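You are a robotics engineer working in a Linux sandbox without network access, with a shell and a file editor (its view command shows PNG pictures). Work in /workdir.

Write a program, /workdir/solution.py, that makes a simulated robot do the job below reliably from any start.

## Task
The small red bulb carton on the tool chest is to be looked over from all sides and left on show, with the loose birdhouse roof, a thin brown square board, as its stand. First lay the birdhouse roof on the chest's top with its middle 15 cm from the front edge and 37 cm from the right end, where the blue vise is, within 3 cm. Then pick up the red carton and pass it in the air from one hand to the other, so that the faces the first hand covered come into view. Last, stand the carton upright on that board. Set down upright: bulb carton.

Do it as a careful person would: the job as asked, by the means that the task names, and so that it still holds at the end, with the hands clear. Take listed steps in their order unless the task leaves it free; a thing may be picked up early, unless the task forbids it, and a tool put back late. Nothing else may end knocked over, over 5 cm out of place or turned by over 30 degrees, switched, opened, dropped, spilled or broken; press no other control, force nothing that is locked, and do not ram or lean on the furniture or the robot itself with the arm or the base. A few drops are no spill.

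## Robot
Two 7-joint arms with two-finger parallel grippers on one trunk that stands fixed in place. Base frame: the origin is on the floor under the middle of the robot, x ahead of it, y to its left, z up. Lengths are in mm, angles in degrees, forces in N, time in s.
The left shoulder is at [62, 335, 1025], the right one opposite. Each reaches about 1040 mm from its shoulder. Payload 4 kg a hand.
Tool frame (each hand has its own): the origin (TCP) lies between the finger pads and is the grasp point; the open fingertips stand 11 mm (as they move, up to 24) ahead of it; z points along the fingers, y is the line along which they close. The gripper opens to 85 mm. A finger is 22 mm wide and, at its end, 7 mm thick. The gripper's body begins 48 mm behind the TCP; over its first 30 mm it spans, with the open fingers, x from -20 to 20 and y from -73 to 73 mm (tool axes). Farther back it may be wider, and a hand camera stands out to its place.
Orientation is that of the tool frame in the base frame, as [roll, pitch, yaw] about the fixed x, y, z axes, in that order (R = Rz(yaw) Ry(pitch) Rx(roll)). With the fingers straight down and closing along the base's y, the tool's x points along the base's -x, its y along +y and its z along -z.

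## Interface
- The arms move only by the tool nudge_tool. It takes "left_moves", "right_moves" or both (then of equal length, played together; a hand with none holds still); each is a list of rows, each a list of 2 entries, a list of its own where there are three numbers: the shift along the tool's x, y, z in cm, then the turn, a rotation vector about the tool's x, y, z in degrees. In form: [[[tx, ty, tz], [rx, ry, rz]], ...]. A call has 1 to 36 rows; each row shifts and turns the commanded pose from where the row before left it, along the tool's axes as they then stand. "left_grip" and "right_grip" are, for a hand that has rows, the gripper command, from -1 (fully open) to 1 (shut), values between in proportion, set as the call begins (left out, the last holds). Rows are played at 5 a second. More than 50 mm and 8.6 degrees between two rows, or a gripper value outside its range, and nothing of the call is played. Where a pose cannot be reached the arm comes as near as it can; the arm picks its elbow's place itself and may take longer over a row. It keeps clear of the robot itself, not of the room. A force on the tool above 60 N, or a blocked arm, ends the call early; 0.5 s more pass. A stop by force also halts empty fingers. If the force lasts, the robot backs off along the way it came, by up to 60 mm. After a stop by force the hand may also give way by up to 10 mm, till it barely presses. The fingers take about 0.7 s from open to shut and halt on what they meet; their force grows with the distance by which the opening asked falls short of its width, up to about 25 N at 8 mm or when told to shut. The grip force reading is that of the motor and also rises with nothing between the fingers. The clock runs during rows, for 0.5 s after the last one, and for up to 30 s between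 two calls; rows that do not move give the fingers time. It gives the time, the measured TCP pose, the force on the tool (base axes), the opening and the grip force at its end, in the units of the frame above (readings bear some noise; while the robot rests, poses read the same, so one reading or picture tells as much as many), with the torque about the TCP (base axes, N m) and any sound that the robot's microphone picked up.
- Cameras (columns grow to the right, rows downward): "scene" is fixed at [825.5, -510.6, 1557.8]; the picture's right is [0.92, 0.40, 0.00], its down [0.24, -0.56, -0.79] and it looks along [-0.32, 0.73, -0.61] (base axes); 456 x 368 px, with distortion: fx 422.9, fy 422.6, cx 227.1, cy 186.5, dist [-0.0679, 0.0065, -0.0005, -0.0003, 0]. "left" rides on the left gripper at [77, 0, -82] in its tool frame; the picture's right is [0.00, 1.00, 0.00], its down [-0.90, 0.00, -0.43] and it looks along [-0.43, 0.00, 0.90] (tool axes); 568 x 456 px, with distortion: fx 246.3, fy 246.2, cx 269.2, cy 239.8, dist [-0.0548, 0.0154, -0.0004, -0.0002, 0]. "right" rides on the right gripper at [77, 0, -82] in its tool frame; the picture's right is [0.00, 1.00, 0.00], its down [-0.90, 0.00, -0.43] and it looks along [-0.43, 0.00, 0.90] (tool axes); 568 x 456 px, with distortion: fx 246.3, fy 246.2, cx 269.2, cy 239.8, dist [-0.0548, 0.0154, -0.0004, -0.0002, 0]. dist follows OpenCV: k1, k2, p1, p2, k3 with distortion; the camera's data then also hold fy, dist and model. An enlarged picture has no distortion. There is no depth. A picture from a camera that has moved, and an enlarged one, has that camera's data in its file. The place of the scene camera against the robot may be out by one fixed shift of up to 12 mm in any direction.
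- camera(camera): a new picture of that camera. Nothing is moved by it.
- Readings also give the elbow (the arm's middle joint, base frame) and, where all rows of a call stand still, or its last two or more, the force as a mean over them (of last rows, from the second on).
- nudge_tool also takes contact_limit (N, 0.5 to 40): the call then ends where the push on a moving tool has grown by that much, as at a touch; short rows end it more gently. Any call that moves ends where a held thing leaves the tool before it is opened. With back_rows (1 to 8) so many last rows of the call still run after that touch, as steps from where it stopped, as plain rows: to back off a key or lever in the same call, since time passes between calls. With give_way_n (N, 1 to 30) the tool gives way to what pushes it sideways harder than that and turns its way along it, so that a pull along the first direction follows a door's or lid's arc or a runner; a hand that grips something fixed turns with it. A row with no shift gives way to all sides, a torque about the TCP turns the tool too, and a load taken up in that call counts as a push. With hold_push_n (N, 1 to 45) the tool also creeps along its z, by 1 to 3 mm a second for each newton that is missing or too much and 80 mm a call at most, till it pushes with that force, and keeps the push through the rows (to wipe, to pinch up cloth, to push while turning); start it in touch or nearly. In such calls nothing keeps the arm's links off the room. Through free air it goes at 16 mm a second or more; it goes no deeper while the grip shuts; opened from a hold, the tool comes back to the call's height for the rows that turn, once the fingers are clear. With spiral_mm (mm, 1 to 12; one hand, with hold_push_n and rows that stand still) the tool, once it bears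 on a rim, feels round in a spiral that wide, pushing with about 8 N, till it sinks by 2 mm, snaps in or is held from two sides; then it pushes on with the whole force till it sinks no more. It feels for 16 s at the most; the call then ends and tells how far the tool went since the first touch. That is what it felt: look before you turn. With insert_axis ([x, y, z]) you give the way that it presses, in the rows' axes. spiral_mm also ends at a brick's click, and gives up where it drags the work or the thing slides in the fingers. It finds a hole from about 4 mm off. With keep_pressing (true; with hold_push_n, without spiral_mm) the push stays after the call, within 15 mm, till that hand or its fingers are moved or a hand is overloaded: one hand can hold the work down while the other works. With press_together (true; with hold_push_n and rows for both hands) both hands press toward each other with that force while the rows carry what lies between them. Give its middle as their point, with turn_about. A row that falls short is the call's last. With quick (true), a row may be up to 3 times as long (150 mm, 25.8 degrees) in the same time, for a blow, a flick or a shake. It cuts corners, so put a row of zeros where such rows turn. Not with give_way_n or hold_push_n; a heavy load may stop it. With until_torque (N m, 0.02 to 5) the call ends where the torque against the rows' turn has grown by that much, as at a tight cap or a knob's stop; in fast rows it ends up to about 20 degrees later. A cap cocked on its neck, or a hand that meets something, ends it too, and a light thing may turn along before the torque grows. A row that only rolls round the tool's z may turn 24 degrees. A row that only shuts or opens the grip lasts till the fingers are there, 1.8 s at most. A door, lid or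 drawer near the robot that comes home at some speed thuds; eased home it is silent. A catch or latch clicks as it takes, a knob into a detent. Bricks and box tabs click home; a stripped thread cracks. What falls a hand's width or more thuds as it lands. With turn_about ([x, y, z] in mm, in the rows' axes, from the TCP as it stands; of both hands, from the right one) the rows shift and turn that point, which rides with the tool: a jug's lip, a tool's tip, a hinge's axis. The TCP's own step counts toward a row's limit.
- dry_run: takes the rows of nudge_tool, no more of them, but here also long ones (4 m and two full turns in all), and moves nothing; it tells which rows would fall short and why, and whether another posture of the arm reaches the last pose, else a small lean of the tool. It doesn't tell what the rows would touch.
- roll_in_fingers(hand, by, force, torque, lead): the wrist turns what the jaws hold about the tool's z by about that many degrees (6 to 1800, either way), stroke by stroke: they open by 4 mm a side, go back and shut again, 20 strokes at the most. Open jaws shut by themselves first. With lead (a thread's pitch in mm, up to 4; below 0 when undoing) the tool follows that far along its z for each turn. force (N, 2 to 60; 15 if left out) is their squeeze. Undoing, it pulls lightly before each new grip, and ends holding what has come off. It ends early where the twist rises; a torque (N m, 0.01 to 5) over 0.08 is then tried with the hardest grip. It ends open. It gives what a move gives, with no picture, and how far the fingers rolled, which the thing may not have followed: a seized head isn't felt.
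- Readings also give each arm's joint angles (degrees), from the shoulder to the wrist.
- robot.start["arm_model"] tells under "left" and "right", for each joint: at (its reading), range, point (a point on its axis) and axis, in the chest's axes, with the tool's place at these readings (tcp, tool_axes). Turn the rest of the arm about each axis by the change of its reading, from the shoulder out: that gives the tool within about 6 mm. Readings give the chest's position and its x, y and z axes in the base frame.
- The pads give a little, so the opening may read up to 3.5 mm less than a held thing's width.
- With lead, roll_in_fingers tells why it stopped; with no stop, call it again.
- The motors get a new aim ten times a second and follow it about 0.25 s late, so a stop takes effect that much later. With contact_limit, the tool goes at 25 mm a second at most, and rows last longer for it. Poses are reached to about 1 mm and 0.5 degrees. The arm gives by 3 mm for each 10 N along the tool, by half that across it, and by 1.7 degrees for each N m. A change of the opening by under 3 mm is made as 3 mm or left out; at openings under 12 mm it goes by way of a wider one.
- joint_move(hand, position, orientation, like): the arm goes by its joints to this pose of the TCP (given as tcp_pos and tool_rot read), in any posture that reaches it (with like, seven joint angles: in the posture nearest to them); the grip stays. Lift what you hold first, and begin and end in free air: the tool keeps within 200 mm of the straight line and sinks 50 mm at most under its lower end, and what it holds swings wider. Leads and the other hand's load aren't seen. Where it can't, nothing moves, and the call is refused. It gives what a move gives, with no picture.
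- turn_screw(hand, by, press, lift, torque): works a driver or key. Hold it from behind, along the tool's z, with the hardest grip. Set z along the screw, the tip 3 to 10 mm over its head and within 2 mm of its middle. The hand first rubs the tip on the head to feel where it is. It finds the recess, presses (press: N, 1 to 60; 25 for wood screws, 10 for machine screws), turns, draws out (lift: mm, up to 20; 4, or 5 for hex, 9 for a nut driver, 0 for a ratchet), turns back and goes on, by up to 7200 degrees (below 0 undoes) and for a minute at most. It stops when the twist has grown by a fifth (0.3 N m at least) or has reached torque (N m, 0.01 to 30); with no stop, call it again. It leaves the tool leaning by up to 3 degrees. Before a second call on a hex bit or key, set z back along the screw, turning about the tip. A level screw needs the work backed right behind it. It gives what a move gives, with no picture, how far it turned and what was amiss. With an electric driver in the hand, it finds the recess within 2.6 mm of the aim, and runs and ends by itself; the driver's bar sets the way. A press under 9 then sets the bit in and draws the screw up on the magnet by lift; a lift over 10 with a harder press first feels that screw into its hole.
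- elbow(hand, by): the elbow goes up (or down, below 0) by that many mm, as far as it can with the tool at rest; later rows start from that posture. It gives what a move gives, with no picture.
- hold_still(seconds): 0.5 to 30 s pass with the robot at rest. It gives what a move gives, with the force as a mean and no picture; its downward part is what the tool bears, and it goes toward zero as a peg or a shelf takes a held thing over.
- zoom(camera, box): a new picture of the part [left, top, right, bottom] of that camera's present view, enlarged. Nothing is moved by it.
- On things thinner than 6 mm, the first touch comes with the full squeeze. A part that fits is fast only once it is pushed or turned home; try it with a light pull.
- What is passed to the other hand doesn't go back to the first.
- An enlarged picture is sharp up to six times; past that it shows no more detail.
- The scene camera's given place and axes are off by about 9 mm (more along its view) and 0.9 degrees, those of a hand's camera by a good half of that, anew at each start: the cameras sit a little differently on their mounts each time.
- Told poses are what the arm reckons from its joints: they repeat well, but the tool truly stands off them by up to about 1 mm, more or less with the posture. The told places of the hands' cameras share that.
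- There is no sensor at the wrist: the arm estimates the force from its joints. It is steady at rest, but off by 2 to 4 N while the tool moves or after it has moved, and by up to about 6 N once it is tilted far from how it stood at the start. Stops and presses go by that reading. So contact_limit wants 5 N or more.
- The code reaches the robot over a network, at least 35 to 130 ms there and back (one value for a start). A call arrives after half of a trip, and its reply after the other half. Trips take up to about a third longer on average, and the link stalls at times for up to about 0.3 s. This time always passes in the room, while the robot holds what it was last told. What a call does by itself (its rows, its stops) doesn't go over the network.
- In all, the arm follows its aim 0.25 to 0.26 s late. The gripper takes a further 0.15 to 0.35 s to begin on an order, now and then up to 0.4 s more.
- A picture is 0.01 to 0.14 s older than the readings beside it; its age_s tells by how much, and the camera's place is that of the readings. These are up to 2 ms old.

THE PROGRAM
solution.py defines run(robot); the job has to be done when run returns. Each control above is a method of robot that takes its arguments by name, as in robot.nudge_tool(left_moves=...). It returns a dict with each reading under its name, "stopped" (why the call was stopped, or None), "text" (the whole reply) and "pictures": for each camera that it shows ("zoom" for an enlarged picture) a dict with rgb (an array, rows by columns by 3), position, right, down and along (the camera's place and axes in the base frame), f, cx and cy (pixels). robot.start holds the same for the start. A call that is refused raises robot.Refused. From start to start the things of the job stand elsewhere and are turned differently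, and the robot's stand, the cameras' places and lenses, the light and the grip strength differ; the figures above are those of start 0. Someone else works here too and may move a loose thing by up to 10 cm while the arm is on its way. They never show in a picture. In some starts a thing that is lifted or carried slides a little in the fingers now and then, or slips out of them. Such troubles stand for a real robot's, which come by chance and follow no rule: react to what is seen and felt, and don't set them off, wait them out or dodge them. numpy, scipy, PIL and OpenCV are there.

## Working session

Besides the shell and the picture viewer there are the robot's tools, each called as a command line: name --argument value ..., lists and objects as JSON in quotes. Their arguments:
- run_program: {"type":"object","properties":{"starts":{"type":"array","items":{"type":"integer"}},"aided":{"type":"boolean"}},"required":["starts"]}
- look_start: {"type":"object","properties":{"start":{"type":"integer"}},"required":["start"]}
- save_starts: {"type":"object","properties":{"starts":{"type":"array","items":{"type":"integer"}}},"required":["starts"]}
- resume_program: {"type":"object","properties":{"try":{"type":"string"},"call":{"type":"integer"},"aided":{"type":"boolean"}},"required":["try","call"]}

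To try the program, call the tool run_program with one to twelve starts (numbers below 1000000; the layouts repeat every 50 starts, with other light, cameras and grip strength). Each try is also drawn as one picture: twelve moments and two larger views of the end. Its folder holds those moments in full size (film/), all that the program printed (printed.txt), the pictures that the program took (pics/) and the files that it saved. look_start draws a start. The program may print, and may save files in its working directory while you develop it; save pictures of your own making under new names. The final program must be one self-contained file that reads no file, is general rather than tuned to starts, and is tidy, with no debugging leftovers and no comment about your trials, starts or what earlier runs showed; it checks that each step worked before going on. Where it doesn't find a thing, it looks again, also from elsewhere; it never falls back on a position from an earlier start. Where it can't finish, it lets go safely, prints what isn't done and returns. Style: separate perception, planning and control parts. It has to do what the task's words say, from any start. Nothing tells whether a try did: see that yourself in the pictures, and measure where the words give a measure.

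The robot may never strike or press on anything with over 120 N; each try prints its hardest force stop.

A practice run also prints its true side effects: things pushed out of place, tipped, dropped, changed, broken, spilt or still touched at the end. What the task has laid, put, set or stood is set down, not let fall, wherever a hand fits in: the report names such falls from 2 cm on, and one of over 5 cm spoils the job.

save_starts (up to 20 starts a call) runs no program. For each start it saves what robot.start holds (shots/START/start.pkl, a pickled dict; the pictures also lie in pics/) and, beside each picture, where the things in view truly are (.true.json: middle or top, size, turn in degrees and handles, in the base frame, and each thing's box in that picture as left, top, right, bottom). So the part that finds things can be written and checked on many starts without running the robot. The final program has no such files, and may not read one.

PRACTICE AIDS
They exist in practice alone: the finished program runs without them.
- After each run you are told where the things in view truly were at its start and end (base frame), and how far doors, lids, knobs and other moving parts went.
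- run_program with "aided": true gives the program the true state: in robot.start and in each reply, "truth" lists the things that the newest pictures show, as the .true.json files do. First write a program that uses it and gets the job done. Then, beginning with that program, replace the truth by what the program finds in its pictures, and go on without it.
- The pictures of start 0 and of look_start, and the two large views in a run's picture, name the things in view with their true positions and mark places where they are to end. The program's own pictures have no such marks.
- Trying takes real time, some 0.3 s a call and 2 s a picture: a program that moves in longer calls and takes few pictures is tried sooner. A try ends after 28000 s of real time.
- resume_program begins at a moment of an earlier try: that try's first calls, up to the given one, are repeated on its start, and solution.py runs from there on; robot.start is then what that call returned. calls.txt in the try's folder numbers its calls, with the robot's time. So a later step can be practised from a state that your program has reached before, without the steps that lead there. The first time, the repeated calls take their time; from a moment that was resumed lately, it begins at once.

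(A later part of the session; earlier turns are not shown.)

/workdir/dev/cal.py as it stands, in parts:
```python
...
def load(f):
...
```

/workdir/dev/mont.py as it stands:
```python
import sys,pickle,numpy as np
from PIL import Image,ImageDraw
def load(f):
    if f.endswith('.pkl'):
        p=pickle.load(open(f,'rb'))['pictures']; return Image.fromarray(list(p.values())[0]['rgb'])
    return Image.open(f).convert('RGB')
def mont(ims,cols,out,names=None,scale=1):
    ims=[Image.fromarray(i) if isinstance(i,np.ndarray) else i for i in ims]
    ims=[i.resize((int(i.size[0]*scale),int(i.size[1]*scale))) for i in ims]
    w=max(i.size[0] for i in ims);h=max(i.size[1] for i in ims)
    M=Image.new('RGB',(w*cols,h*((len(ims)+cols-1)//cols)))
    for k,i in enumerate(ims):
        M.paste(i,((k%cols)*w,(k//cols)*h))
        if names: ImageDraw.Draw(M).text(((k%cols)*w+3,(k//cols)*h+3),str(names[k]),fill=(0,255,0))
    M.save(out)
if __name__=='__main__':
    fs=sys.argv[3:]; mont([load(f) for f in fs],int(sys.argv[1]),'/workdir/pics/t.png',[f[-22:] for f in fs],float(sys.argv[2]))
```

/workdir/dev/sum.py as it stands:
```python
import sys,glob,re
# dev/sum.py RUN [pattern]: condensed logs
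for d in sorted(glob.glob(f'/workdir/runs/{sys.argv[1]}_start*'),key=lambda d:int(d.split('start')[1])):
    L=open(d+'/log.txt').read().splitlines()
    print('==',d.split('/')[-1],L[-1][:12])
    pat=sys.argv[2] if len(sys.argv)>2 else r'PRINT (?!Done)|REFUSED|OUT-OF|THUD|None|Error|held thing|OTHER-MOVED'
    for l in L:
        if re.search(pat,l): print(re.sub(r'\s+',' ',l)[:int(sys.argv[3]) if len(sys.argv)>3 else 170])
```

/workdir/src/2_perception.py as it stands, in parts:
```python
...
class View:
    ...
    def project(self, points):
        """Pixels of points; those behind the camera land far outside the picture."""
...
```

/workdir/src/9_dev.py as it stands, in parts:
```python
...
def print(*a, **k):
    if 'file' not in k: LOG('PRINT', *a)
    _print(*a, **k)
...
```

```bash
cd /workdir; cat src/5_job.py; cat dev/build.sh
```

```text
# ---------------------------------------------------------------------------------------------
# The job
# ---------------------------------------------------------------------------------------------

ATTEMPTS = 6
MOST_SETBACKS = 10
BOARD_AIM = 6.0
BOARD_ALLOWANCE = 14.0


class Job:
    """The steps of the job, each checked by sight or touch and taken up again after a setback."""

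    def __init__(self, robot):
        readings = dict(robot.start)
        self.left, self.right = Hand(robot, "left", readings), Hand(robot, "right", readings)
        self.top = self.board = None
        self.laid = self.passed = self.stood = False

    def steps_left(self):
        steps = [(self.top is not None, "finding the chest's top", self.survey),
                 (self.laid, "laying the birdhouse roof in its place", self.lay_board),
                 (self.passed, "passing the carton from hand to hand", self.pass_carton),
                 (self.stood, "standing the carton on the birdhouse roof", self.stand_carton)]
        return [(name, step) for done, name, step in steps if not done]

    def carry_out(self):
        setbacks = 0
        while self.steps_left():
            try:
                self.steps_left()[0][1]()
            except Setback as setback:
                setbacks += 1
                if setbacks > MOST_SETBACKS:
                    raise Unfinished(f"{setback}, after many setbacks") from setback
                print(f"Trying again: {setback}.")
                self.clear_hands()

    def search(self, hand, lookouts, find, name):
        """Look from one pose after the other until find returns something."""
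        for lookout in lookouts:
            hand.move(lookout)
            found = find(hand.look())
            if found is not None:
                return found
        raise Unfinished(f"{name} was not found")

    def locate(self, hand, name, find, lookout, expected=None):
        """Find a thing on the top, and follow it up till a look from close by confirms its place."""
        sweep = iter(2 * sweep_lookouts(hand.side, self.top))
        for _ in range(ATTEMPTS):
            if expected is None:
                expected = self.search(hand, sweep, lambda view: find(view, self.top), name)
            hand.move(lookout(expected))
            view = hand.look()
            seen = find(view, self.top) or find(view, self.top, near=expected)
            if seen is not None and expected.gap(seen)[0] < 25:
                return seen
            expected = seen
        raise Unfinished(f"{name} was not seen from close by")

    def clear_hands(self):
        for hand in (self.right, self.left):
            self.let_go(hand)

    def let_go(self, hand):
        """Set down what the hand holds, open it and draw it back from the work."""
        if hand.holding:
            hand.feel_down(hand.pose.p[2] - clearance(hand.carton, self.top.height))
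        hand.release()
        if self.top is not None and hand.pose.p[2] < self.top.height + 160:
            hand.move(hand.pose.backed(80), step=20.0)
            hand.move(raised(hand.side, hand.pose, self.top))

    def change_posture(self, hand, target, posture):
        """Swing the arm into a posture well above everything on the top, then go to the target."""
        hand.move(raised(hand.side, hand.pose, self.top))
        hand.swing(raised(hand.side, target, self.top), posture)
        hand.move(target)

    # Getting to know the place

    def survey(self):
        for hand in (self.left, self.right):
            hand.release()
            hand.swing(first_lookouts(hand.side)[0], HIGH_POSTURE)
            self.calibrate(hand)
        height = self.search(self.right, first_lookouts("right"), self.height_of_top, "the chest's top")
        self.top = self.search(self.right, corner_lookouts(), lambda view: find_top(view, height),
                               "the corner of the chest's top")

    def calibrate(self, hand):
        for lookout in first_lookouts(hand.side):
            hand.move(lookout)
            mount = find_mount(hand.picture())
            if mount is not None:
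                hand.mount = mount
                return

    def height_of_top(self, view):
        self.right.move(self.right.pose.shifted([-110.0, 0.0, 0.0]))
        return find_top_height(view, self.right.look())

    # The board

    def locate_board(self, expected=None):
        return self.locate(self.right, "the birdhouse roof", find_board, board_lookout, expected)

    def lay_board(self):
        """The board is too wide for the jaws, so the fingertips slide it to its place."""
        hand = self.right
        if self.passed:
            self.set_carton_aside()
        self.change_posture(hand, sweep_lookouts("right", self.top)[0], HIGH_POSTURE)
        self.board = self.locate_board()
        for _ in range(ATTEMPTS):
            way = (board_goal(self.top) - self.board.p) * [1, 1, 0]
            if np.linalg.norm(way) < BOARD_AIM:
                self.laid = True
                return
            press = board_press(self.board)
            touch = hand.slide(press, press.shifted(way))
            expected = self.board.shifted(way)
            self.board = self.locate_board(expected)
            if touch is not None and expected.gap(self.board)[0] < np.linalg.norm(way) / 2:
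                self.top.corner[2] += touch.p[2] - press.p[2]
                self.board = self.locate_board(self.board)
        raise Unfinished("the birdhouse roof does not stay in its place")

    def check_board(self):
        """See with the right camera that the board still lies in its place."""
        board = find_board(self.right.look(), self.top, self.board)
        if board is None or np.linalg.norm(board.p - board_goal(self.top)) > BOARD_ALLOWANCE:
            self.laid = False
            raise Setback("the birdhouse roof is no longer seen in its place")

    # Picking up the carton

    def locate_carton(self, hand):
        return self.locate(hand, "the carton", find_resting_carton,
                           lambda carton: carton_lookout(hand.side, carton))

    def take(self, hand, carton, grasp):
        """Come up to the resting carton, look once more, close on it and lift it."""
        hand.move(grasp.tool.backed(90).shifted(60 * UP))
        expected = carton
        for lookout in last_lookouts(grasp):
            hand.move(lookout)
            carton = find_resting_carton(hand.look(), self.top, near=expected)
            if carton is not None:
                break
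        if carton is None or max(expected.gap(carton)) > 15:
            raise Setback("the carton is not where it was seen")
        tool = carton @ expected.inverse() @ grasp.tool
        hand.reach_in(tool)
        hand.close_on(carton, grasp.closing)
        self.lift(hand)

    def lift(self, hand):
        hand.carry(hand.pose.shifted((CARRY_HEIGHT - clearance(hand.carton, self.top.height)) * UP))

    def locate_standing_carton(self, hand):
        for _ in range(ATTEMPTS + 2):
            self.change_posture(hand, sweep_lookouts(hand.side, self.top)[0], HIGH_POSTURE)
            carton = self.locate_carton(hand)
            if is_upright(carton):
                return carton
            if abs(askew(hand.side, carton)) > 30:
                self.turn_lying_carton(hand, carton)
            else:
                self.right_lying_carton(hand, carton)
        raise Unfinished("the fallen carton could not be stood up")

    def turn_lying_carton(self, hand, carton):
        opening, start, end = twist_stroke(hand.side, carton, self.top)
        hand.move(start.shifted(90 * UP))
        hand.set_opening(opening)
        hand.slide(start, end)
        hand.release()

    def right_lying_carton(self, hand, carton):
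        self.take(hand, carton, lying_grasp(hand.side, carton))
        roll = -np.sign(hand.last_joint) * min(abs(hand.last_joint) + 160, 180)
        for pose in righting_way(hand.pose, hand.carton_in_hand, self.top, roll):
            hand.carry(pose)
        self.let_go(hand)

    def pick_up(self, hand):
        carton = self.locate_standing_carton(hand)
        self.take(hand, carton, pick_grasp(hand.side, carton))

    def set_carton_aside(self):
        hand = self.right
        self.pick_up(hand)
        spot = free_spots(self.top)[1] + (CARRY_HEIGHT + CARTON_HALF[2]) * UP
        hand.carry(carrying_pose(hand.carton_in_hand, spot, bearing("right", spot)))
        self.let_go(hand)

    # Passing and standing the carton

    def see_held_carton(self, holder):
        """The right camera shows how the carton sits in either hand."""
        view = self.right.look()
        holder.check_hold()
        carton = find_held_carton(view, self.top, holder.carton, holder.closing)
        if carton is None:
            raise Setback(f"the carton is not seen in the {holder.side} hand")
        holder.carton_in_hand = holder.pose.inverse() @ carton
        return carton

    def pass_carton(self):
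        left, right = self.left, self.right
        self.change_posture(right, waiting_pose(self.top), LOW_POSTURE)
        self.pick_up(left)
        self.check_board()
        left.carry(giving_pose(self.top, left.carton_in_hand))
        right.move(taking_grasp(left.carton).tool.backed(130))
        self.see_held_carton(left)
        left.carry(giving_pose(self.top, left.carton_in_hand))
        right.move(taking_grasp(left.carton).tool.backed(60))
        carton = self.see_held_carton(left)
        grasp = taking_grasp(carton)
        right.reach_in(grasp.tool)
        left.check_hold()
        right.close_on(carton, grasp.closing)
        left.check_hold()
        left.release(CARTON_SIZE[left.closing] + 14)
        self.passed = True
        left.move(left.pose.backed(120), step=20.0)
        left.release()
        left.move(sweep_lookouts("left", self.top)[0])

    def carry_to_board(self):
        """Cross the board's edge in short legs, with a look before each.

        A carton that has slid down in the fingers is lifted again before it can push the board.
        """
        hand = self.right
        above = self.board.p + (CARRY_HEIGHT - BOARD_THICKNESS) * UP
        for distance in (150, 130, 110, 90, 0):
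            carton = self.see_held_carton(hand)
            if clearance(carton, self.top.height) < CARRY_HEIGHT - 15:
                self.lift(hand)
            hand.carry(standing_pose(hand.carton_in_hand, above + level_way(above, carton.p, distance)))
        self.see_held_carton(hand)

    def fetch_to_board(self):
        """Pick the carton up again after a setback, and bring it over the board."""
        hand = self.right
        self.change_posture(hand, sweep_lookouts("right", self.top)[0], HIGH_POSTURE)
        self.check_board()
        self.pick_up(hand)
        hand.carry(standing_pose(hand.carton_in_hand, self.board.p + (CARRY_HEIGHT - BOARD_THICKNESS) * UP))

    def stand_carton(self):
        hand = self.right
        hand.check_hold()
        if hand.holding:
            self.carry_to_board()
        else:
            self.fetch_to_board()
        hand.carry(standing_pose(hand.carton_in_hand, self.board.p + 15 * UP))
        if not hand.feel_down(hand.pose.p[2] - clearance(hand.carton, self.board.p[2])):
            raise Setback("the carton did not meet the birdhouse roof")
        hand.release()
        hand.move(hand.pose.backed(100), step=20.0)
        hand.move(hand.pose.shifted(110 * UP))
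        self.check_board()
        carton = find_resting_carton(hand.look(), self.top)
        if carton is None or not is_upright(carton) or np.linalg.norm((carton.p - self.board.p)[:2]) > 25:
            raise Setback("the carton does not stand on the birdhouse roof")
        self.stood = True


def run(robot):
    job = Job(robot)
    try:
        job.carry_out()
        print("Done: the carton stands on the birdhouse roof.")
    except (Unfinished, Setback, robot.Refused) as reason:
        print(f"Stopped: {reason}. Not done: {'; '.join(name for name, _ in job.steps_left())}.")
        job.clear_hands()
#!/bin/bash
# dev/build.sh [dev] : joins src parts into solution.py
cd /workdir
python3 - "$1" <<'PY'
import sys,glob,re
parts=[open(f).read().strip('\n') for f in sorted(glob.glob('src/[1-5]_*.py'))]
s='\n\n\n'.join(parts)+'\n'
if sys.argv[1].startswith('dev'):
    s+='\n\n'+open('src/9_dev.py').read()
    if sys.argv[1]!='dev': s+='\n\n'+open('src/'+sys.argv[1]+'.py').read()
else: s=''.join(l for l in s.splitlines(True) if 'DEBUG' not in l)
open('solution.py','w').write(s); compile(s,'solution.py','exec'); print(len(s.splitlines()),'lines')
PY
```

```bash
cd /workdir; ls runs | tail -20; cat src/devhook.py; cat src/devtip.py; cat src/9_dev.py; cat dev/cal.py; cat dev/t_all.py
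```

```text
017_start12
017_start3
017_start5
017_start7
017_start8
017_start9
018_start10
018_start13
018_start14
018_start15
018_start16
018_start18
019_start13
019_start16
020_start0
020_start14
020_start15
020_start18
020_start3
020_start7
# dev: troubles made on purpose, chosen by the carton's x at the start
HOOKS = {762: ('board-late', [10, 62]), 689: ('board-early', [-30, 80]), 792: ('slide', 3), 820: ('slide', 5), 725: ('board-late', [55, -45]),
         710: ('board-late', [-20, 95]), 898: ('slide', 4), 590: ('slide', 7), 737: ('board-late', [-40, -55])}
_goal = board_goal
def board_goal(top):
    m = HOOKS[int(_S['x0'])]
    return _goal(top) + ([*m[1], 0] if m[0].startswith('board') and not _S.get('done') else 0)
def _restore(job):
    _S['done'] = True; job.board.p[:2] = board_goal(job.top)[:2]; LOG('BOARD "MOVED"')
_pc, _sc, _sh = Job.pass_carton, Job.stand_carton, Job.see_held_carton
def pc(job):
    if HOOKS[int(_S['x0'])][0] == 'board-early' and not _S.get('done'): _restore(job)
    _pc(job)
def sc(job):
    if HOOKS[int(_S['x0'])][0] == 'board-late' and not _S.get('done'): _restore(job)
    _sc(job)
def sh(job, h):
    c = _sh(job, h); _S['looks'] = _S.get('looks', 0) + 1; m = HOOKS[int(_S['x0'])]
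    if m[0] == 'slide' and _S['looks'] == m[1]:
        w = CARTON_SIZE[h.closing]; h.set_opening(w + 1); h.set_opening(w - 5); LOG('SLID')
    return c
Job.pass_carton, Job.stand_carton, Job.see_held_carton = pc, sc, sh
_run0 = _run
def _run(robot):
    _S['x0'] = _S['truth']['bulb box']['centre'][0]; _run0(robot)
# dev: drop the carton tilted once (left before / right after the handover), then let the job go on
_cb, _sc = Job.check_board, Job.stand_carton
def _tip(job, h, axis, ang):
    _S['tipped'] = True
    c = h.carton
    new = Pose(c.p, rotation(ang * axis) @ c.R)
    new = new.shifted((8 - clearance(new, job.top.height)) * UP)
    h.move(new @ h.carton_in_hand.inverse(), step=20, turn=5)
    h.set_opening(85); LOG('TIPPED')
    h.check_hold()
def _mode(): return MODES[int(_S['x0'])]
MODES = {822: ('R', 0, 48), 789: ('L', 0, -40), 813: ('R', 0, 48), 951: ('L', 1, 50), 972: ('R', 1, -45), 621: ('L', 1, -50)}
def cb(job):
    _S.setdefault('x0', _S['x00'])
    m = _mode()
    if m[0] == 'L' and not _S.get('tipped'):
        h = job.left; y = yaw_of(h.pose.R[:, 1])
        _tip(job, h, heading(y + (180 if m[1] == 0 else 90)), m[2])
    _cb(job)
def sc(job):
    m = _mode()
    if m[0] == 'R' and not _S.get('tipped'):
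        h = job.right; y = yaw_of(h.pose.R[:, 1])
        h.move(h.pose.shifted([-40, -30, 0]))
        _tip(job, h, heading(y + (180 if m[1] == 0 else 90)), m[2])
    _sc(job)
Job.check_board, Job.stand_carton = cb, sc
_run0 = _run
def _run(robot):
    _S['x00'] = _S['truth']['bulb box']['centre'][0]; _run0(robot)
# ---- dev only ----
import time as _time, pickle as _pickle, traceback as _tb
DEBUG = {}
np.set_printoptions(precision=1, suppress=True, linewidth=200)
_log = open('log.txt', 'w')
_S = {'truth': {}, 'n': 0, 't': 0}
def LOG(*a):
    print(f"[{_S['n']:3d} {_S['t']:6.1f}]", *a, file=_log, flush=True)
class _Proxy:
    def __init__(s, r):
        s._r = r; s.start = r.start; s.Refused = r.Refused; s._note(r.start)
    def _note(s, rep):
        for t in rep.get('truth', []) or []:
            old = _S['truth'].get(t['name'])
            _S['truth'][t['name']] = t
            if t['name'] in ('bulb box', 'birdhouse roof') and (old is None or old['centre'] != t['centre'] or old['tilt'] != t['tilt']):
                LOG('   TRUTH', t['name'], t['centre'], t['yaw'], t['tilt'])
            elif old is not None and t['name'].startswith('bench') and old['centre'] != t['centre']: LOG('   OTHER-MOVED', t['name'], t['centre'])
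    def __getattr__(s, name):
        def call(**k):
            _S['n'] += 1
            try: rep = getattr(s._r, name)(**k)
            except s.Refused as e:
                LOG(name, 'REFUSED', e); raise
            _S['t'] = rep.get('t', _S['t'])
            h = k.get('hand') or ('left' if 'left_moves' in k else 'right' if 'right_moves' in k else None)
            if h:
                o = {a: (round(b, 2) if isinstance(b, float) else b) for a, b in k.items() if a in ('contact_limit', 'hold_push_n', h + '_grip')}
                R = Rotation.from_euler('xyz', rep[h + '_tool_rot'], degrees=True).as_matrix()
                LOG(name[:5], h[0], len(k.get(h + '_moves', [])), o or '', np.array(rep[h + '_tcp_pos']), 'yaw %.0f lean %.0f' % (yaw_of(R[:, 1]) + 90, np.degrees(np.arccos(-R[2, 2]))),
                    'op', rep[h + '_opening'], rep[h + '_grasp_force'], 'F', np.array(rep[h + '_wrist_force']), 'j', np.round(rep[h + '_joint angles']).astype(int),
                    ('STOP ' + rep['stopped'][:75]) if rep['stopped'] else '', 'OUT-OF-REACH' if 'out of reach' in rep['text'] else '', 'THUD' if 'thud' in rep['text'] else '')
            s._note(rep)
            return rep
        return call
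def _err(res, name):
    t = _S['truth'].get(name)
    if t is None or res is None: return ''
    c = np.array(t['centre'], float) + ([0, 0, 6] if name == 'birdhouse roof' else 0)
    return f"err {res.p - c} yaw {wrapped(yaw_of(res.R[:, 0]) - t['yaw'], 90):.1f} tilt {tilt_of(res):.1f}/{t['tilt']}" + (f" top-> {yaw_of(res.R[:, 2]):.0f} h {2 * half_height(res):.0f}" if tilt_of(res) > 45 else '')
def _wrap(name, show):
    f = globals()[name]
    def g(*a, **k):
        t0 = _time.process_time(); DEBUG.clear(); res = f(*a, **k)
        _pickle.dump((name, [({'pic': x._pic, 'p': x.camera.p, 'R': x.camera.R} if isinstance(x, View) else {'pose': (x.p, x.R)} if isinstance(x, Pose) else {'top': (x.corner, x.yaw)} if isinstance(x, ChestTop) else x) for x in list(a) + list(k.values())], dict(_S['truth'])), open(f"c{_S['n']:03d}_{name}.pkl", 'wb'))
        LOG('  >', name, 'None' if res is None else show(res), {a: round(float(b), 2) for a, b in DEBUG.items() if a != 'fits'}, '%.1fs' % (_time.process_time() - t0))
        return res
    globals()[name] = g
_vi = View.__init__
def _vinit(s, picture, camera):
    s._pic = picture; _vi(s, picture, camera)
View.__init__ = _vinit
def _toperr(top):
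    v = _S['truth'].get('bench vise jaw')
    return f"{top.corner} yaw {top.yaw:.2f} goal {board_goal(top)}" + (f" vs mark {board_goal(top)[:2] - np.array(v['centre'][:2]) - [73, 250]}" if v else '')
_wrap('find_mount', lambda m: f"{m.p - CAMERA_PLACE} {rotation_vector(NOMINAL_MOUNT.R.T @ m.R)}")
_wrap('find_top_height', lambda h: round(h, 1))
_wrap('find_top', _toperr)
_wrap('find_board', lambda b: f"{b.p} {_err(b, 'birdhouse roof')}")
_wrap('find_resting_carton', lambda b: f"{b.p} {_err(b, 'bulb box')}")
_wrap('find_held_carton', lambda b: f"{b.p} {_err(b, 'bulb box')}")
_print = print
def print(*a, **k):
    if 'file' not in k: LOG('PRINT', *a)
    _print(*a, **k)
_run = run
def run(robot):
    try: _run(_Proxy(robot))
    except Exception:
        LOG(_tb.format_exc()); raise
# replay of perception calls saved by the dev build
from per import *
def load(f):
    name,args,T=pickle.load(open(f,'rb')); out=[]
    for a in args:
        if isinstance(a,dict) and 'pic' in a: a=View(a['pic'],Pose(a['p'],a['R']))
        elif isinstance(a,dict) and 'pose' in a: a=Pose(*a['pose'])
        elif isinstance(a,dict) and 'top' in a: a=ChestTop(*a['top'])
        out.append(a)
    return name,out,T
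# regression of the carton finders over saved calls
import os; os.environ['OMP_NUM_THREADS']=os.environ['OPENBLAS_NUM_THREADS']='1'
from cal import *
import sys, multiprocessing as mp
cv2.setNumThreads(1)
def one(f):
    name,a,T=load(f); t=T['bulb box']; near=None
    kind='held' if 'held' in name else 'rest'
    if kind=='rest':
        # near mode is not recorded: a camera closer than 200 mm means it was used
        if np.linalg.norm(a[0].camera.p-t['centre'])<215 and t['tilt']<3 and t['centre'][2]<990:
            kind='near'; near=Pose(np.array(t['centre'],float)+[3,-2,1],rotation([0,0,t['yaw']+2]))
    c=find_resting_carton(*a,near) if kind!='held' else find_held_carton(*a)
    return (f.split('runs/')[1][:17],kind,t['tilt']>45,DEBUG['merit'],np.nan if c is None else np.linalg.norm(c.p-t['centre']),np.nan if c is None else abs(tilt_of(c)-t['tilt']))
fs=sorted(sum((glob.glob(f'/workdir/runs/{r}_start*/c*_carton.pkl') for r in sys.argv[1:]),[]))
fs=[f for f in fs if not (('017_start10' in f and int(f.split('/c')[-1][:3])>60) or ('014_start1/' in f and int(f.split('/c')[-1][:3])>215))]
with mp.Pool(os.cpu_count()) as p: rows=p.map(one,fs)
for k in ('rest','near','held'):
    for ly in (False,True):
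        R=[r for r in rows if r[1]==k and r[2]==ly]
        if R: print(k,'lying' if ly else 'upright',len(R),'merit',np.percentile([r[3] for r in R],[0,5,20,50]).round(2).tolist(),'err',np.nanpercentile([r[4] for r in R],[50,90,100]),'tilt',np.nanpercentile([r[5] for r in R],[90,100]),'none',sum(np.isnan(r[4]) for r in R))
for r in sorted(rows,key=lambda r:r[3])[:6]+[r for r in rows if r[4]>8 or r[5]>5]: print('  ',r[0],r[1],'%.2f %.1f %.1f'%r[3:])
```

```bash
cd /workdir; ls runs/020_start7 | head -80; python3 dev/sum.py 020_start7 . 200 | head -120
```

```text
c003_find_mount.pkl
c006_find_mount.pkl
c009_find_mount.pkl
c015_find_top_height.pkl
c018_find_top.pkl
c021_find_board.pkl
c024_find_board.pkl
c031_find_board.pkl
c034_find_board.pkl
c040_find_resting_carton.pkl
c043_find_resting_carton.pkl
c047_find_resting_carton.pkl
c055_find_board.pkl
c059_find_held_carton.pkl
c062_find_held_carton.pkl
c071_find_held_carton.pkl
c074_find_held_carton.pkl
c077_find_held_carton.pkl
c080_find_held_carton.pkl
c083_find_held_carton.pkl
c086_find_held_carton.pkl
c093_find_board.pkl
c097_find_resting_carton.pkl
c100_find_resting_carton.pkl
c104_find_resting_carton.pkl
c118_find_board.pkl
c121_find_board.pkl
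c128_find_board.pkl
c131_find_board.pkl
c135_find_board.pkl
c138_find_resting_carton.pkl
c141_find_resting_carton.pkl
c145_find_resting_carton.pkl
c159_find_board.pkl
c161_find_resting_carton.pkl
calls.txt
film
film.png
log.txt
pics
printed.txt
solution.py
```

```bash
cd /workdir; sed -n '/^\[ 9[0-9]/,$p' runs/020_start7/log.txt | cut -c1-190 | head -110; cat runs/020_start7/printed.txt
```

```text
[ 90  127.3] nudge r 5  [ 606.6  -41.5 1007.8] yaw -0 lean 78 op 85.1 0.3 F [ 0.3 -2.6  4.2] j [ 91  55  65 121 -36 -27 -25]   
[ 91  129.3] nudge r 3  [ 605.7  -41.  1118.5] yaw -0 lean 78 op 85.1 0.1 F [-1.3 -1.7  1.9] j [ 98  41  75 116 -50 -17   3]   
[ 93  130.4]   > find_board None {'board': 0.34} 0.1s
[ 93  130.4] PRINT Trying again: the birdhouse roof is no longer seen in its place.
[ 94  132.9] nudge r 2  [ 568.1  -61.8 1190.4] yaw -0 lean 78 op 85.1 0.0 F [-0.4 -0.8  3.4] j [ 94  14  50 116 -79 -40  50]   
[ 95  138.9] joint r 0  [ 546.7   27.6 1229.9] yaw 19 lean 40 op 85.1 0.1 F [-1.3  1.3  0.7] j [ 35  15 -14  69  24  62 -33]   
[ 97  140.0]   > find_resting_carton [716.4 -41.8 997.4] err [-2.6  0.2  1.4] yaw -2.0 tilt 0.0/0 {'level': 1.09, 'merit': 1.09} 2.2s
[ 98  143.7] nudge r 4  [ 578.9 -104.1 1158.6] yaw 24 lean 45 op 85.1 0.1 F [-1.1 -0.5  1.9] j [ 11   6 -13  96   2  33  -1]   
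[100  144.8]   > find_resting_carton [716.6 -41.4 997. ] err [-2.4  0.6  1. ] yaw 0.0 tilt 0.1/0 {'level': 1.25, 'merit': 1.25} 2.0s
[101  148.3] nudge r 3  [ 640.2  -41.7 1158.4] yaw -0 lean 45 op 85.1 0.1 F [ 0.2 -0.1  1.3] j [ 46  21  12  77  29  48 -50]   
[102  149.3] nudge r 2  [ 661.2  -40.4 1076.1] yaw 0 lean 45 op 85.1 0.1 F [0.3 0.6 2.2] j [ 46  26  14  85  32  36 -56]   
[104  150.4]   > find_resting_carton [717.3 -41.6 996.8] err [-1.7  0.4  0.8] yaw -0.2 tilt 0.2/0 {'level': 1.31, 'merit': 1.31} 0.1s
[105  151.4] nudge r 1  [ 665.6  -41.7 1072.9] yaw -0 lean 45 op 85.1 0.1 F [-0.2  1.1  2.7] j [ 45  27  14  84  32  36 -56]   
[106  154.2] nudge r 6 {'contact_limit': 12.0} [ 704.6  -41.2 1033.9] yaw -0 lean 45 op 85.1 0.0 F [-0.6 -2.3  1.4] j [ 42  33  14  81  31  32 -55]   
[107  156.2] nudge r 4 {'right_grip': -0.27} [ 704.2  -41.4 1034. ] yaw -0 lean 45 op 54.5 0.0 F [-0.3 -1.9  0.6] j [ 42  33  14  82  31  31 -56]   
[108  158.4] nudge r 4 {'right_grip': -0.07} [ 704.1  -41.4 1034.1] yaw -0 lean 45 op 49.2 9.7 F [-0.3 -1.8  0.6] j [ 42  33  14  82  31  31 -56]   
[109  159.9] nudge r 4 {'right_grip': 0.0} [ 704.2  -41.7 1034. ] yaw -0 lean 45 op 48.1 17.4 F [-0.6 -2.   1.1] j [ 42  33  14  82  31  31 -56]   
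[110  160.9] nudge r 2  [ 704.3  -42.5 1067.1] yaw -0 lean 45 op 48.1 18.7 F [-0.7  0.5 -0.8] j [ 41  31  12  78  29  36 -52]   
[110  160.9]    TRUTH bulb box [719.0, -42.0, 1029.0] 180.0 0
[111  163.9] nudge r 12  [ 686.1  240.1 1067.7] yaw 43 lean 45 op 48.1 17.5 F [-1.6 -0.3  0. ] j [ 36  49 -18  45  20  42  -9]   
[111  163.9]    TRUTH bulb box [697.0, 250.0, 1030.0] -137.0 0
[112  168.1] nudge r 21 {'contact_limit': 6.0} [ 686.5  240.3 1022.9] yaw 43 lean 46 op 48.1 18.0 F [-0.7  0.1  1.8] j [ 36  50 -16  52  20  34 -11] STOP stopped in row 18 (right hand): the 
[112  168.1]    TRUTH bulb box [697.0, 250.0, 985.0] -137.0 0
[113  170.1] nudge r 4 {'right_grip': -1.0} [ 686.6  240.3 1022.9] yaw 43 lean 45 op 85.1 0.1 F [-0.8  0.1  1.5] j [ 36  50 -17  51  20  35 -10]   
[114  171.6] nudge r 4  [ 644.2  200.9 1078.9] yaw 43 lean 45 op 85.1 0.1 F [0.5 0.6 2.4] j [ 34  40 -18  62  19  35 -11]   
[115  172.8] nudge r 3  [ 594.6  156.7 1189.6] yaw 43 lean 45 op 85.1 0.0 F [-0.5  0.7  1.7] j [ 31  28 -21  62  16  47  -8]   
[116  174.8] joint r 0  [ 547.1   27.8 1229.8] yaw 19 lean 40 op 85.1 0.0 F [0.1 0.3 1.3] j [ 35  15 -14  69  25  62 -34]   
[118  175.8]   > find_board [679.6 -95.5 940.9] err [ 0.6 -2.5 -0.1] yaw 0.5 tilt 0.0/0 {'board': 0.87} 0.3s
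[119  178.0] nudge r 6  [ 590.8 -118.8 1040.8] yaw 15 lean 35 op 85.1 0.1 F [-2.   1.   0.8] j [ 17  16 -10 100  18  31 -23]   
[121  179.1]   > find_board [679.4 -94.8 940.9] err [ 0.4 -1.8 -0.1] yaw 0.5 tilt 0.0/0 {'board': 0.91} 0.3s
[122  181.4] nudge r 3  [681.8 -94.6 981.5] yaw 15 lean 35 op 85.1 0.0 F [-1.3  0.   1.3] j [ 18  31  -8  88  19  28 -23]   
[122  181.4]    OTHER-MOVED bench vise screw [540.0, -253.0, 999.0]
[123  184.3] nudge r 14 {'contact_limit': 6.0} [682.3 -94.6 956.1] yaw 15 lean 35 op 85.1 0.4 F [-0.4 -0.4  3.7] j [ 19  33  -6  90  20  24 -24] STOP stopped in row 11 (right hand): the forc
[124  186.0] nudge r 6 {'hold_push_n': 8.0} [719.9 -40.6 956.2] yaw 15 lean 35 op 85.6 0.8 F [-2.2 -2.9  8.4] j [ 24  39  -5  78  20  29 -26]   
[124  186.0]    TRUTH birdhouse roof [713.0, -44.0, 935.0] 8.0 0
[125  187.6] nudge r 1  [720.1 -40.9 989.8] yaw 15 lean 35 op 85.1 0.2 F [-0.4  0.7  2.1] j [ 23  37  -7  75  19  35 -24]   
[126  188.9] nudge r 3  [ 631.   -67.3 1041.8] yaw 17 lean 35 op 85.1 0.1 F [0.6 0.5 2. ] j [ 22  23  -8  89  18  35 -23]   
[128  190.0]   > find_board [712.1 -45.5 940.9] err [-0.9 -1.5 -0.1] yaw -0.5 tilt 0.0/0 {'board': 0.91} 0.3s
[129  191.4] nudge r 1  [ 626.1  -71.7 1041.7] yaw 17 lean 35 op 85.1 0.1 F [-0.1  0.   2.1] j [ 21  22  -9  90  17  34 -23]   
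[131  192.5]   > find_board [713.7 -45.7 940.8] err [ 0.7 -1.7 -0.2] yaw -0.5 tilt 0.0/0 {'board': 0.91} 0.3s
[132  194.3] nudge r 4  [ 545.  -108.8 1189.4] yaw 17 lean 35 op 85.1 0.1 F [-0.7  0.1  1.5] j [ 17   6 -12  84   9  56 -15]   
[133  196.1] joint r 0  [ 546.4   28.  1230.1] yaw 18 lean 40 op 85.1 0.0 F [-0.4  0.2  1.7] j [ 35  16 -15  68  25  62 -34]   
[135  197.2]   > find_board [712.2 -45.7 940.8] err [-0.8 -1.7 -0.2] yaw -0.5 tilt 0.0/0 {'board': 0.9} 0.1s
[136  198.1] joint r 0  [ 546.6   27.5 1229.7] yaw 18 lean 40 op 85.1 0.0 F [-0.2  0.   1.8] j [ 34  16 -15  68  25  62 -34]   
[138  199.2]   > find_resting_carton [695.3 250.2 984.9] err [-1.7  0.2 -0.1] yaw 0.3 tilt 0.1/0 {'level': 1.32, 'merit': 1.32} 1.9s
[139  202.6] nudge r 4  [ 585.7  148.2 1144.3] yaw 43 lean 45 op 85.1 0.1 F [-0.4  0.5  1.8] j [ 28  27 -23  71  19  39 -12]   
[141  203.7]   > find_resting_carton [695.  249.6 985.8] err [-2.  -0.4  0.8] yaw -0.4 tilt 0.1/0 {'level': 1.38, 'merit': 1.38} 0.7s
[142  205.4] nudge r 2  [ 638.6  198.6 1146. ] yaw 43 lean 45 op 85.1 0.1 F [-1.  -1.9  1.8] j [ 33  38 -22  52  21  47 -10]   
[143  206.4] nudge r 2  [ 654.2  213.5 1066.7] yaw 43 lean 45 op 85.1 0.1 F [-0.7 -0.6  2. ] j [ 33  43 -20  59  22  35 -13]   
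[145  207.5]   > find_resting_carton [695.7 250.3 984.9] err [-1.3  0.3 -0.1] yaw -0.3 tilt 0.2/0 {'level': 1.32, 'merit': 1.32} 0.1s
[146  208.5] nudge r 1  [ 657.7  215.4 1060.8] yaw 43 lean 45 op 85.1 0.1 F [-0.7 -1.4  1.9] j [ 34  44 -19  58  22  36 -13]   
[147  211.2] nudge r 6 {'contact_limit': 12.0} [ 686.5  241.5 1022.6] yaw 42 lean 44 op 85.1 0.1 F [-1.   0.5  3.1] j [ 36  51 -18  49  23  37 -12]   
[148  213.2] nudge r 4 {'right_grip': -0.27} [ 686.4  241.4 1022.4] yaw 42 lean 44 op 54.5 0.0 F [-1.   0.3  3. ] j [ 36  51 -18  49  23  37 -12]   
[149  215.0] nudge r 4 {'right_grip': -0.07} [ 686.5  241.3 1022.6] yaw 42 lean 44 op 48.3 7.6 F [-1.4  0.4  3.1] j [ 36  51 -18  50  23  37 -12]   
[150  217.0] nudge r 4 {'right_grip': 0.0} [ 686.5  241.2 1022.7] yaw 42 lean 44 op 48.1 12.7 F [-1.   0.7  3.1] j [ 36  51 -18  50  23  37 -12]   
[151  218.2] nudge r 2  [ 685.8  240.8 1066.8] yaw 42 lean 44 op 48.1 13.3 F [-0.8  0.6 -0.5] j [ 36  50 -19  43  22  44 -10]   
[151  218.2]    TRUTH bulb box [696.0, 250.0, 1029.0] -137.0 0
[152  221.1] nudge r 12  [ 701.4  -45.6 1067.6] yaw 0 lean 45 op 48.1 13.4 F [ 0.4  0.7 -0.2] j [ 39  30   9  79  31  36 -53]   
[152  221.1]    TRUTH bulb box [715.0, -45.0, 1030.0] -180.0 1
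[153  221.9] nudge r 1  [ 700.5  -44.9 1048.5] yaw -0 lean 44 op 48.1 12.7 F [ 0.5 -0.6  0.3] j [ 40  31  10  80  32  34 -54]   
[153  221.9]    TRUTH bulb box [714.0, -45.0, 1011.0] -180.0 1
[154  224.0] nudge r 11 {'contact_limit': 6.0} [ 701.2  -45.1 1033.7] yaw -0 lean 44 op 48.1 12.5 F [ 0.4 -0.2  4. ] j [ 40  32  11  82  33  32 -56] STOP stopped in row 8 (right hand): the f
[154  224.0]    TRUTH bulb box [715.0, -45.0, 996.0] -180.0 0
[155  226.0] nudge r 4 {'right_grip': -1.0} [ 701.3  -45.1 1033.7] yaw -0 lean 44 op 85.1 0.1 F [ 0.1 -0.5  3.4] j [ 40  32  11  82  33  32 -56]   
[156  227.6] nudge r 5  [ 630.8  -45.9 1105.1] yaw 0 lean 44 op 85.1 0.0 F [ 0.2 -0.3 -0.8] j [ 46  21  11  86  33  41 -56]   
[157  228.8] nudge r 3  [ 630.6  -44.9 1214.8] yaw 0 lean 44 op 85.1 0.1 F [-0.6  1.6  1.6] j [ 43  19   7  68  27  58 -44]   
[159  229.8]   > find_board [712.2 -45.7 940.8] err [-0.8 -1.7 -0.2] yaw -0.5 tilt 0.0/0 {'board': 0.72} 0.1s
[161  231.0]   > find_resting_carton [713.3 -44.6 996.2] err [-1.7  0.4  0.2] yaw -0.2 tilt 0.1/0 {'level': 1.28, 'merit': 1.28} 1.9s
[161  231.0] PRINT Done: the carton stands on the birdhouse roof.
Trying again: the birdhouse roof is no longer seen in its place.
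Done: the carton stands on the birdhouse roof.
```

View /workdir/runs/020_start7/film.png

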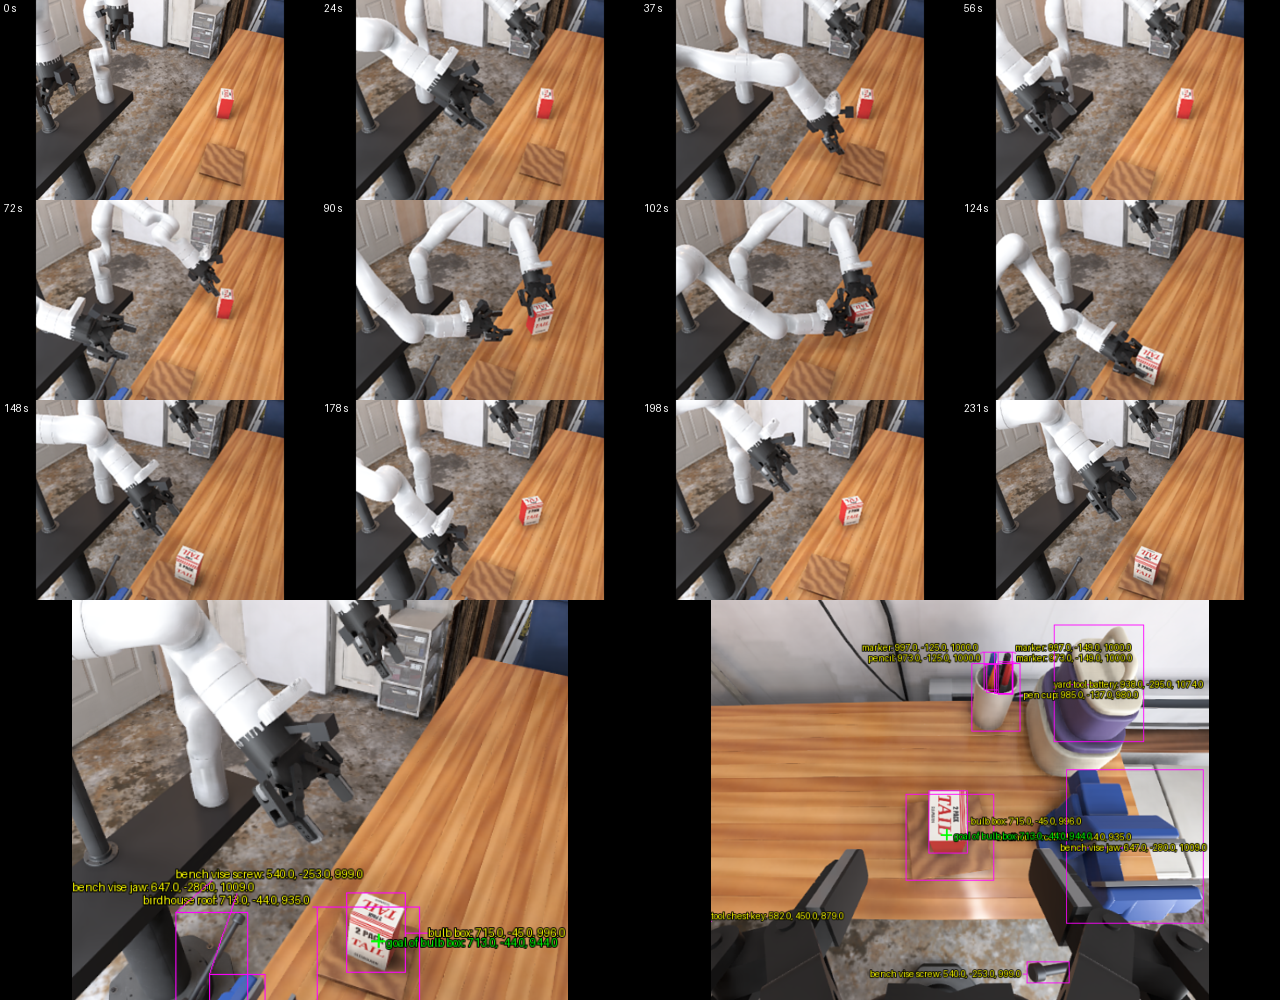

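```bash
cd /workdir; python3 - <<'E'
import pickle,glob,json
for f in ['runs/020_start7/c021_find_board.pkl','runs/020_start7/c121_find_board.pkl','runs/020_start7/c128_find_board.pkl','runs/020_start7/c161_find_resting_carton.pkl']:
    n,a,T=pickle.load(open(f,'rb'))
    print(f)
    for k,t in T.items():
        if 'vise' in k: print('  ',{x:y for x,y in t.items() if x!='box'})
    print([x for x in a if isinstance(x,dict) and 'top' in x])
print()
seen=set()
for d in sorted(glob.glob('runs/01[4-9]_start*')+glob.glob('runs/020_start*')):
    s=d.split('start')[1]
    if s in seen: continue
    fs=sorted(glob.glob(d+'/c*_find_board.pkl'))
    if not fs: continue
    seen.add(s)
    n,a,T=pickle.load(open(fs[0],'rb'))
    top=[x for x in a if isinstance(x,dict) and 'top' in x][0]['top']
    v=T.get('bench vise screw'); b=T['birdhouse roof']
    print(s, top[0].round(0), v and (v['centre']-top[0]).round(0), v and v.get('size'), v and v.get('yaw'), v and v.get('tilt'), 'board',(b['centre']-top[0]).round(0))
E
```

```text
runs/020_start7/c021_find_board.pkl
   {'name': 'bench vise screw', 'centre': [540.0, -255.0, 1003.0], 'handles': [[531.0, -180.0, 1042.0]], 'moves': 'turns', 'axis': [-1.0, 0.0, 0.0], 'pivot': [653.0, -280.0, 990.0], 'now': 3780.0, 'shut_open': [0.0, 7200.0]}
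   {'name': 'bench vise jaw', 'centre': [647.0, -280.0, 1009.0], 'moves': 'slides', 'axis': [-1.0, 0.0, 0.0], 'now': 42.0, 'shut_open': [0.0, 80.0]}
[{'top': (array([ 569.70503109, -422.44097713,  932.36225911]), np.float64(0.3281301430956855))}]
runs/020_start7/c121_find_board.pkl
   {'name': 'bench vise screw', 'centre': [540.0, -255.0, 1003.0], 'handles': [[531.0, -180.0, 1042.0]], 'moves': 'turns', 'axis': [-1.0, 0.0, 0.0], 'pivot': [653.0, -280.0, 990.0], 'now': 3780.0, 'shut_open': [0.0, 7200.0]}
   {'name': 'bench vise jaw', 'centre': [647.0, -280.0, 1009.0], 'moves': 'slides', 'axis': [-1.0, 0.0, 0.0], 'now': 42.0, 'shut_open': [0.0, 80.0]}
[{'top': (array([ 569.70503109, -422.44097713,  929.87998671]), np.float64(0.3281301430956855))}]
runs/020_start7/c128_find_board.pkl
   {'name': 'bench vise screw', 'centre': [540.0, -253.0, 999.0], 'handles': [[531.0, -173.0, 1026.0]], 'moves': 'turns', 'axis': [-1.0, 0.0, 0.0], 'pivot': [653.0, -280.0, 990.0], 'now': 3788.8, 'shut_open': [0.0, 7200.0]}
   {'name': 'bench vise jaw', 'centre': [647.0, -280.0, 1009.0], 'moves': 'slides', 'axis': [-1.0, 0.0, 0.0], 'now': 42.1, 'shut_open': [0.0, 80.0]}
[{'top': (array([ 569.70503109, -422.44097713,  929.87998671]), np.float64(0.3281301430956855))}]
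runs/020_start7/c161_find_resting_carton.pkl
   {'name': 'bench vise screw', 'centre': [540.0, -253.0, 999.0], 'handles': [[531.0, -173.0, 1026.0]], 'moves': 'turns', 'axis': [-1.0, 0.0, 0.0], 'pivot': [653.0, -280.0, 990.0], 'now': 3788.8, 'shut_open': [0.0, 7200.0]}
   {'name': 'bench vise jaw', 'centre': [647.0, -280.0, 1009.0], 'moves': 'slides', 'axis': [-1.0, 0.0, 0.0], 'now': 42.1, 'shut_open': [0.0, 80.0]}
[{'top': (array([ 569.70503109, -422.44097713,  929.77998671]), np.float64(0.3281301430956855))}]

1 [ 620. -465.  931.] [-30. 160.  72.] None None None board [194. 493.   4.]
27 [ 574. -469.  933.] [-34. 164.  70.] None None None board [212. 416.   2.]
0 [ 576. -418.  935.] [-36. 163.  68.] None None None board [225. 493.  -0.]
10 [ 571. -469.  933.] [-31. 164.  70.] None None None board [181. 587.   2.]
11 [ 574. -420.  936.] [-34. 165.  67.] None None None board [134. 627.  -1.]
12 [ 573. -471.  937.] [-33. 166.  66.] None None None board [233. 363.  -2.]
3 [ 577. -520.  937.] [-37. 165.  66.] None None None board [207. 484.  -2.]
5 [ 526. -469.  933.] [-36. 164.  70.] None None None board [176. 636.   2.]
7 [ 570. -420.  932.] [-30. 165.  71.] None None None board [241. 487.   3.]
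8 [ 525. -470.  933.] [-35. 165.  70.] None None None board [154. 473.   2.]
9 [ 571. -422.  932.] [-31. 167.  71.] None None None board [204. 558.   3.]
13 [ 575. -467.  934.] [-35. 162.  69.] None None None board [ 76. 404.   1.]
14 [ 575. -422.  934.] [-35. 167.  69.] None None None board [142. 492.   1.]
15 [ 529. -468.  937.] [-39. 163.  66.] None None None board [212. 647.  -2.]
16 [ 523. -471.  930.] [-33. 166.  73.] None None None board [117. 499.   5.]
18 [ 574. -521.  935.] [-34. 166.  68.] None None None board [220. 437.  -0.]
```

```bash
cd /workdir; ls runs/020_start7/film runs/020_start7/pics | head -70; sed -n '115,124p' runs/020_start7/calls.txt | cut -c1-250
```

```text
runs/020_start7/film:
00_0s.png
01_24s.png
02_37s.png
03_56s.png
04_72s.png
05_90s.png
06_102s.png
07_124s.png
08_148s.png
09_178s.png
10_198s.png
11_231s.png

runs/020_start7/pics:
000_left.json
000_left.png
000_right.json
000_right.png
000_scene.json
000_scene.png
004_left.json
004_left.png
008_right.json
008_right.png
011_right.json
011_right.png
015_right.json
015_right.png
018_right.json
018_right.png
022_right.json
022_right.png
025_right.json
025_right.png
029_right.json
029_right.png
038_right.json
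038_right.png
041_right.json
041_right.png
049_left.json
049_left.png
053_left.json
053_left.png
058_left.json
058_left.png
068_right.json
068_right.png
073_right.json
073_right.png
076_right.json
076_right.png
087_right.json
087_right.png
091_right.json
091_right.png
094_right.json
094_right.png
097_right.json
097_right.png
101_right.json
101_right.png
104_right.json
104_right.png
113_right.json
113_right.png
118_right.json
118_right.png
121_right.json
115 172.8 s nudge_tool
116 174.8 s joint_move
117 175.8 s hold_still
118 175.9 s camera
119 178.0 s nudge_tool
120 179.1 s hold_still
121 179.1 s camera
122 181.4 s nudge_tool
123 184.3 s nudge_tool
124 186.0 s nudge_tool
```

```bash
cd /workdir/dev; cat per.py | head -60; python3 - <<'E'
from cal import *
ims=[]
for f in ['c018_find_top.pkl','c021_find_board.pkl','c118_find_board.pkl','c161_find_resting_carton.pkl']:
    n,a,T=load('../runs/020_start7/'+f); v=a[0]
    im=np.clip(v.rgb,0,255).astype(np.uint8).copy()
    h=np.array(T['bench vise screw']['handles'][0]); piv=np.array([531,-280,990.])
    for k in (0,1,1.2,1.4):
        p=v.project(piv+(h-piv)*k); cv2.circle(im,tuple(int(x) for x in p),2,(0,255,0),-1)
    ims.append(im)
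cv2.imwrite('../pics/t.png',np.vstack([np.hstack(ims[:2]),np.hstack(ims[2:])])[...,::-1])
E
```

```text
import sys,pickle,glob,time; sys.path.insert(0,'/workdir/dev')
from mont import mont
DEBUG={}
for f in ('1_head','2_perception'): exec(compile(open(f'/workdir/src/{f}.py').read(),f,'exec'))
np.set_printoptions(precision=1,suppress=True,linewidth=170)
def tool(st,h): return Pose(np.array(st[h+'_tcp_pos'],float),Rotation.from_euler('xyz',st[h+'_tool_rot'],degrees=True).as_matrix())
def told(pic): return Pose(np.array(pic['position']),np.array([pic['right'],pic['down'],pic['along']]).T)
def tru(r,n): return next((t for t in r['truth'] if t['name']==n),None)
def ld(f):
    r=pickle.load(open(f,'rb')); h=list(r['pictures'])[0]; return r,h,r['pictures'][h]
def truetop(d):
    import json
    v=tru(ld(d+'/r0.pkl')[0],'bench vise jaw')['centre']; return ChestTop(np.array([v[0]-77,v[1]-120,930.]),0.)
def draw(view,pose,half=None,col=(0,255,0),im=None):
    half=CARTON_HALF if half is None else half
    im=np.clip(view.rgb,0,255).astype(np.uint8).copy() if im is None else im
    if pose is None: return im
    C=np.array(list(itertools.product((1,-1),repeat=3)))
    for a,b in itertools.combinations(C,2):
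        if (a!=b).sum()==1:
            uv=view.project(pose.points(np.linspace(a*half,b*half,5))); cv2.polylines(im,[(uv*16).astype(np.int32)],False,col,1,cv2.LINE_AA,4)
    return im
def mounts(d):
    M={}
    for h,ns in (('right',('r5','r2_0','r10')),('left',('l9','l2_0','l1_0','l11'))):
        for n in ns:
            try: m=find_mount(ld(f'{d}/{n}.pkl')[2])
            except FileNotFoundError: continue
            if m is not None: M[h]=m; break
        M.setdefault(h,NOMINAL_MOUNT)
    return M
def view_of(f,M):
    r,h,pic=ld(f); return r,View(pic,told(pic)@NOMINAL_MOUNT.inverse()@M[h])
```

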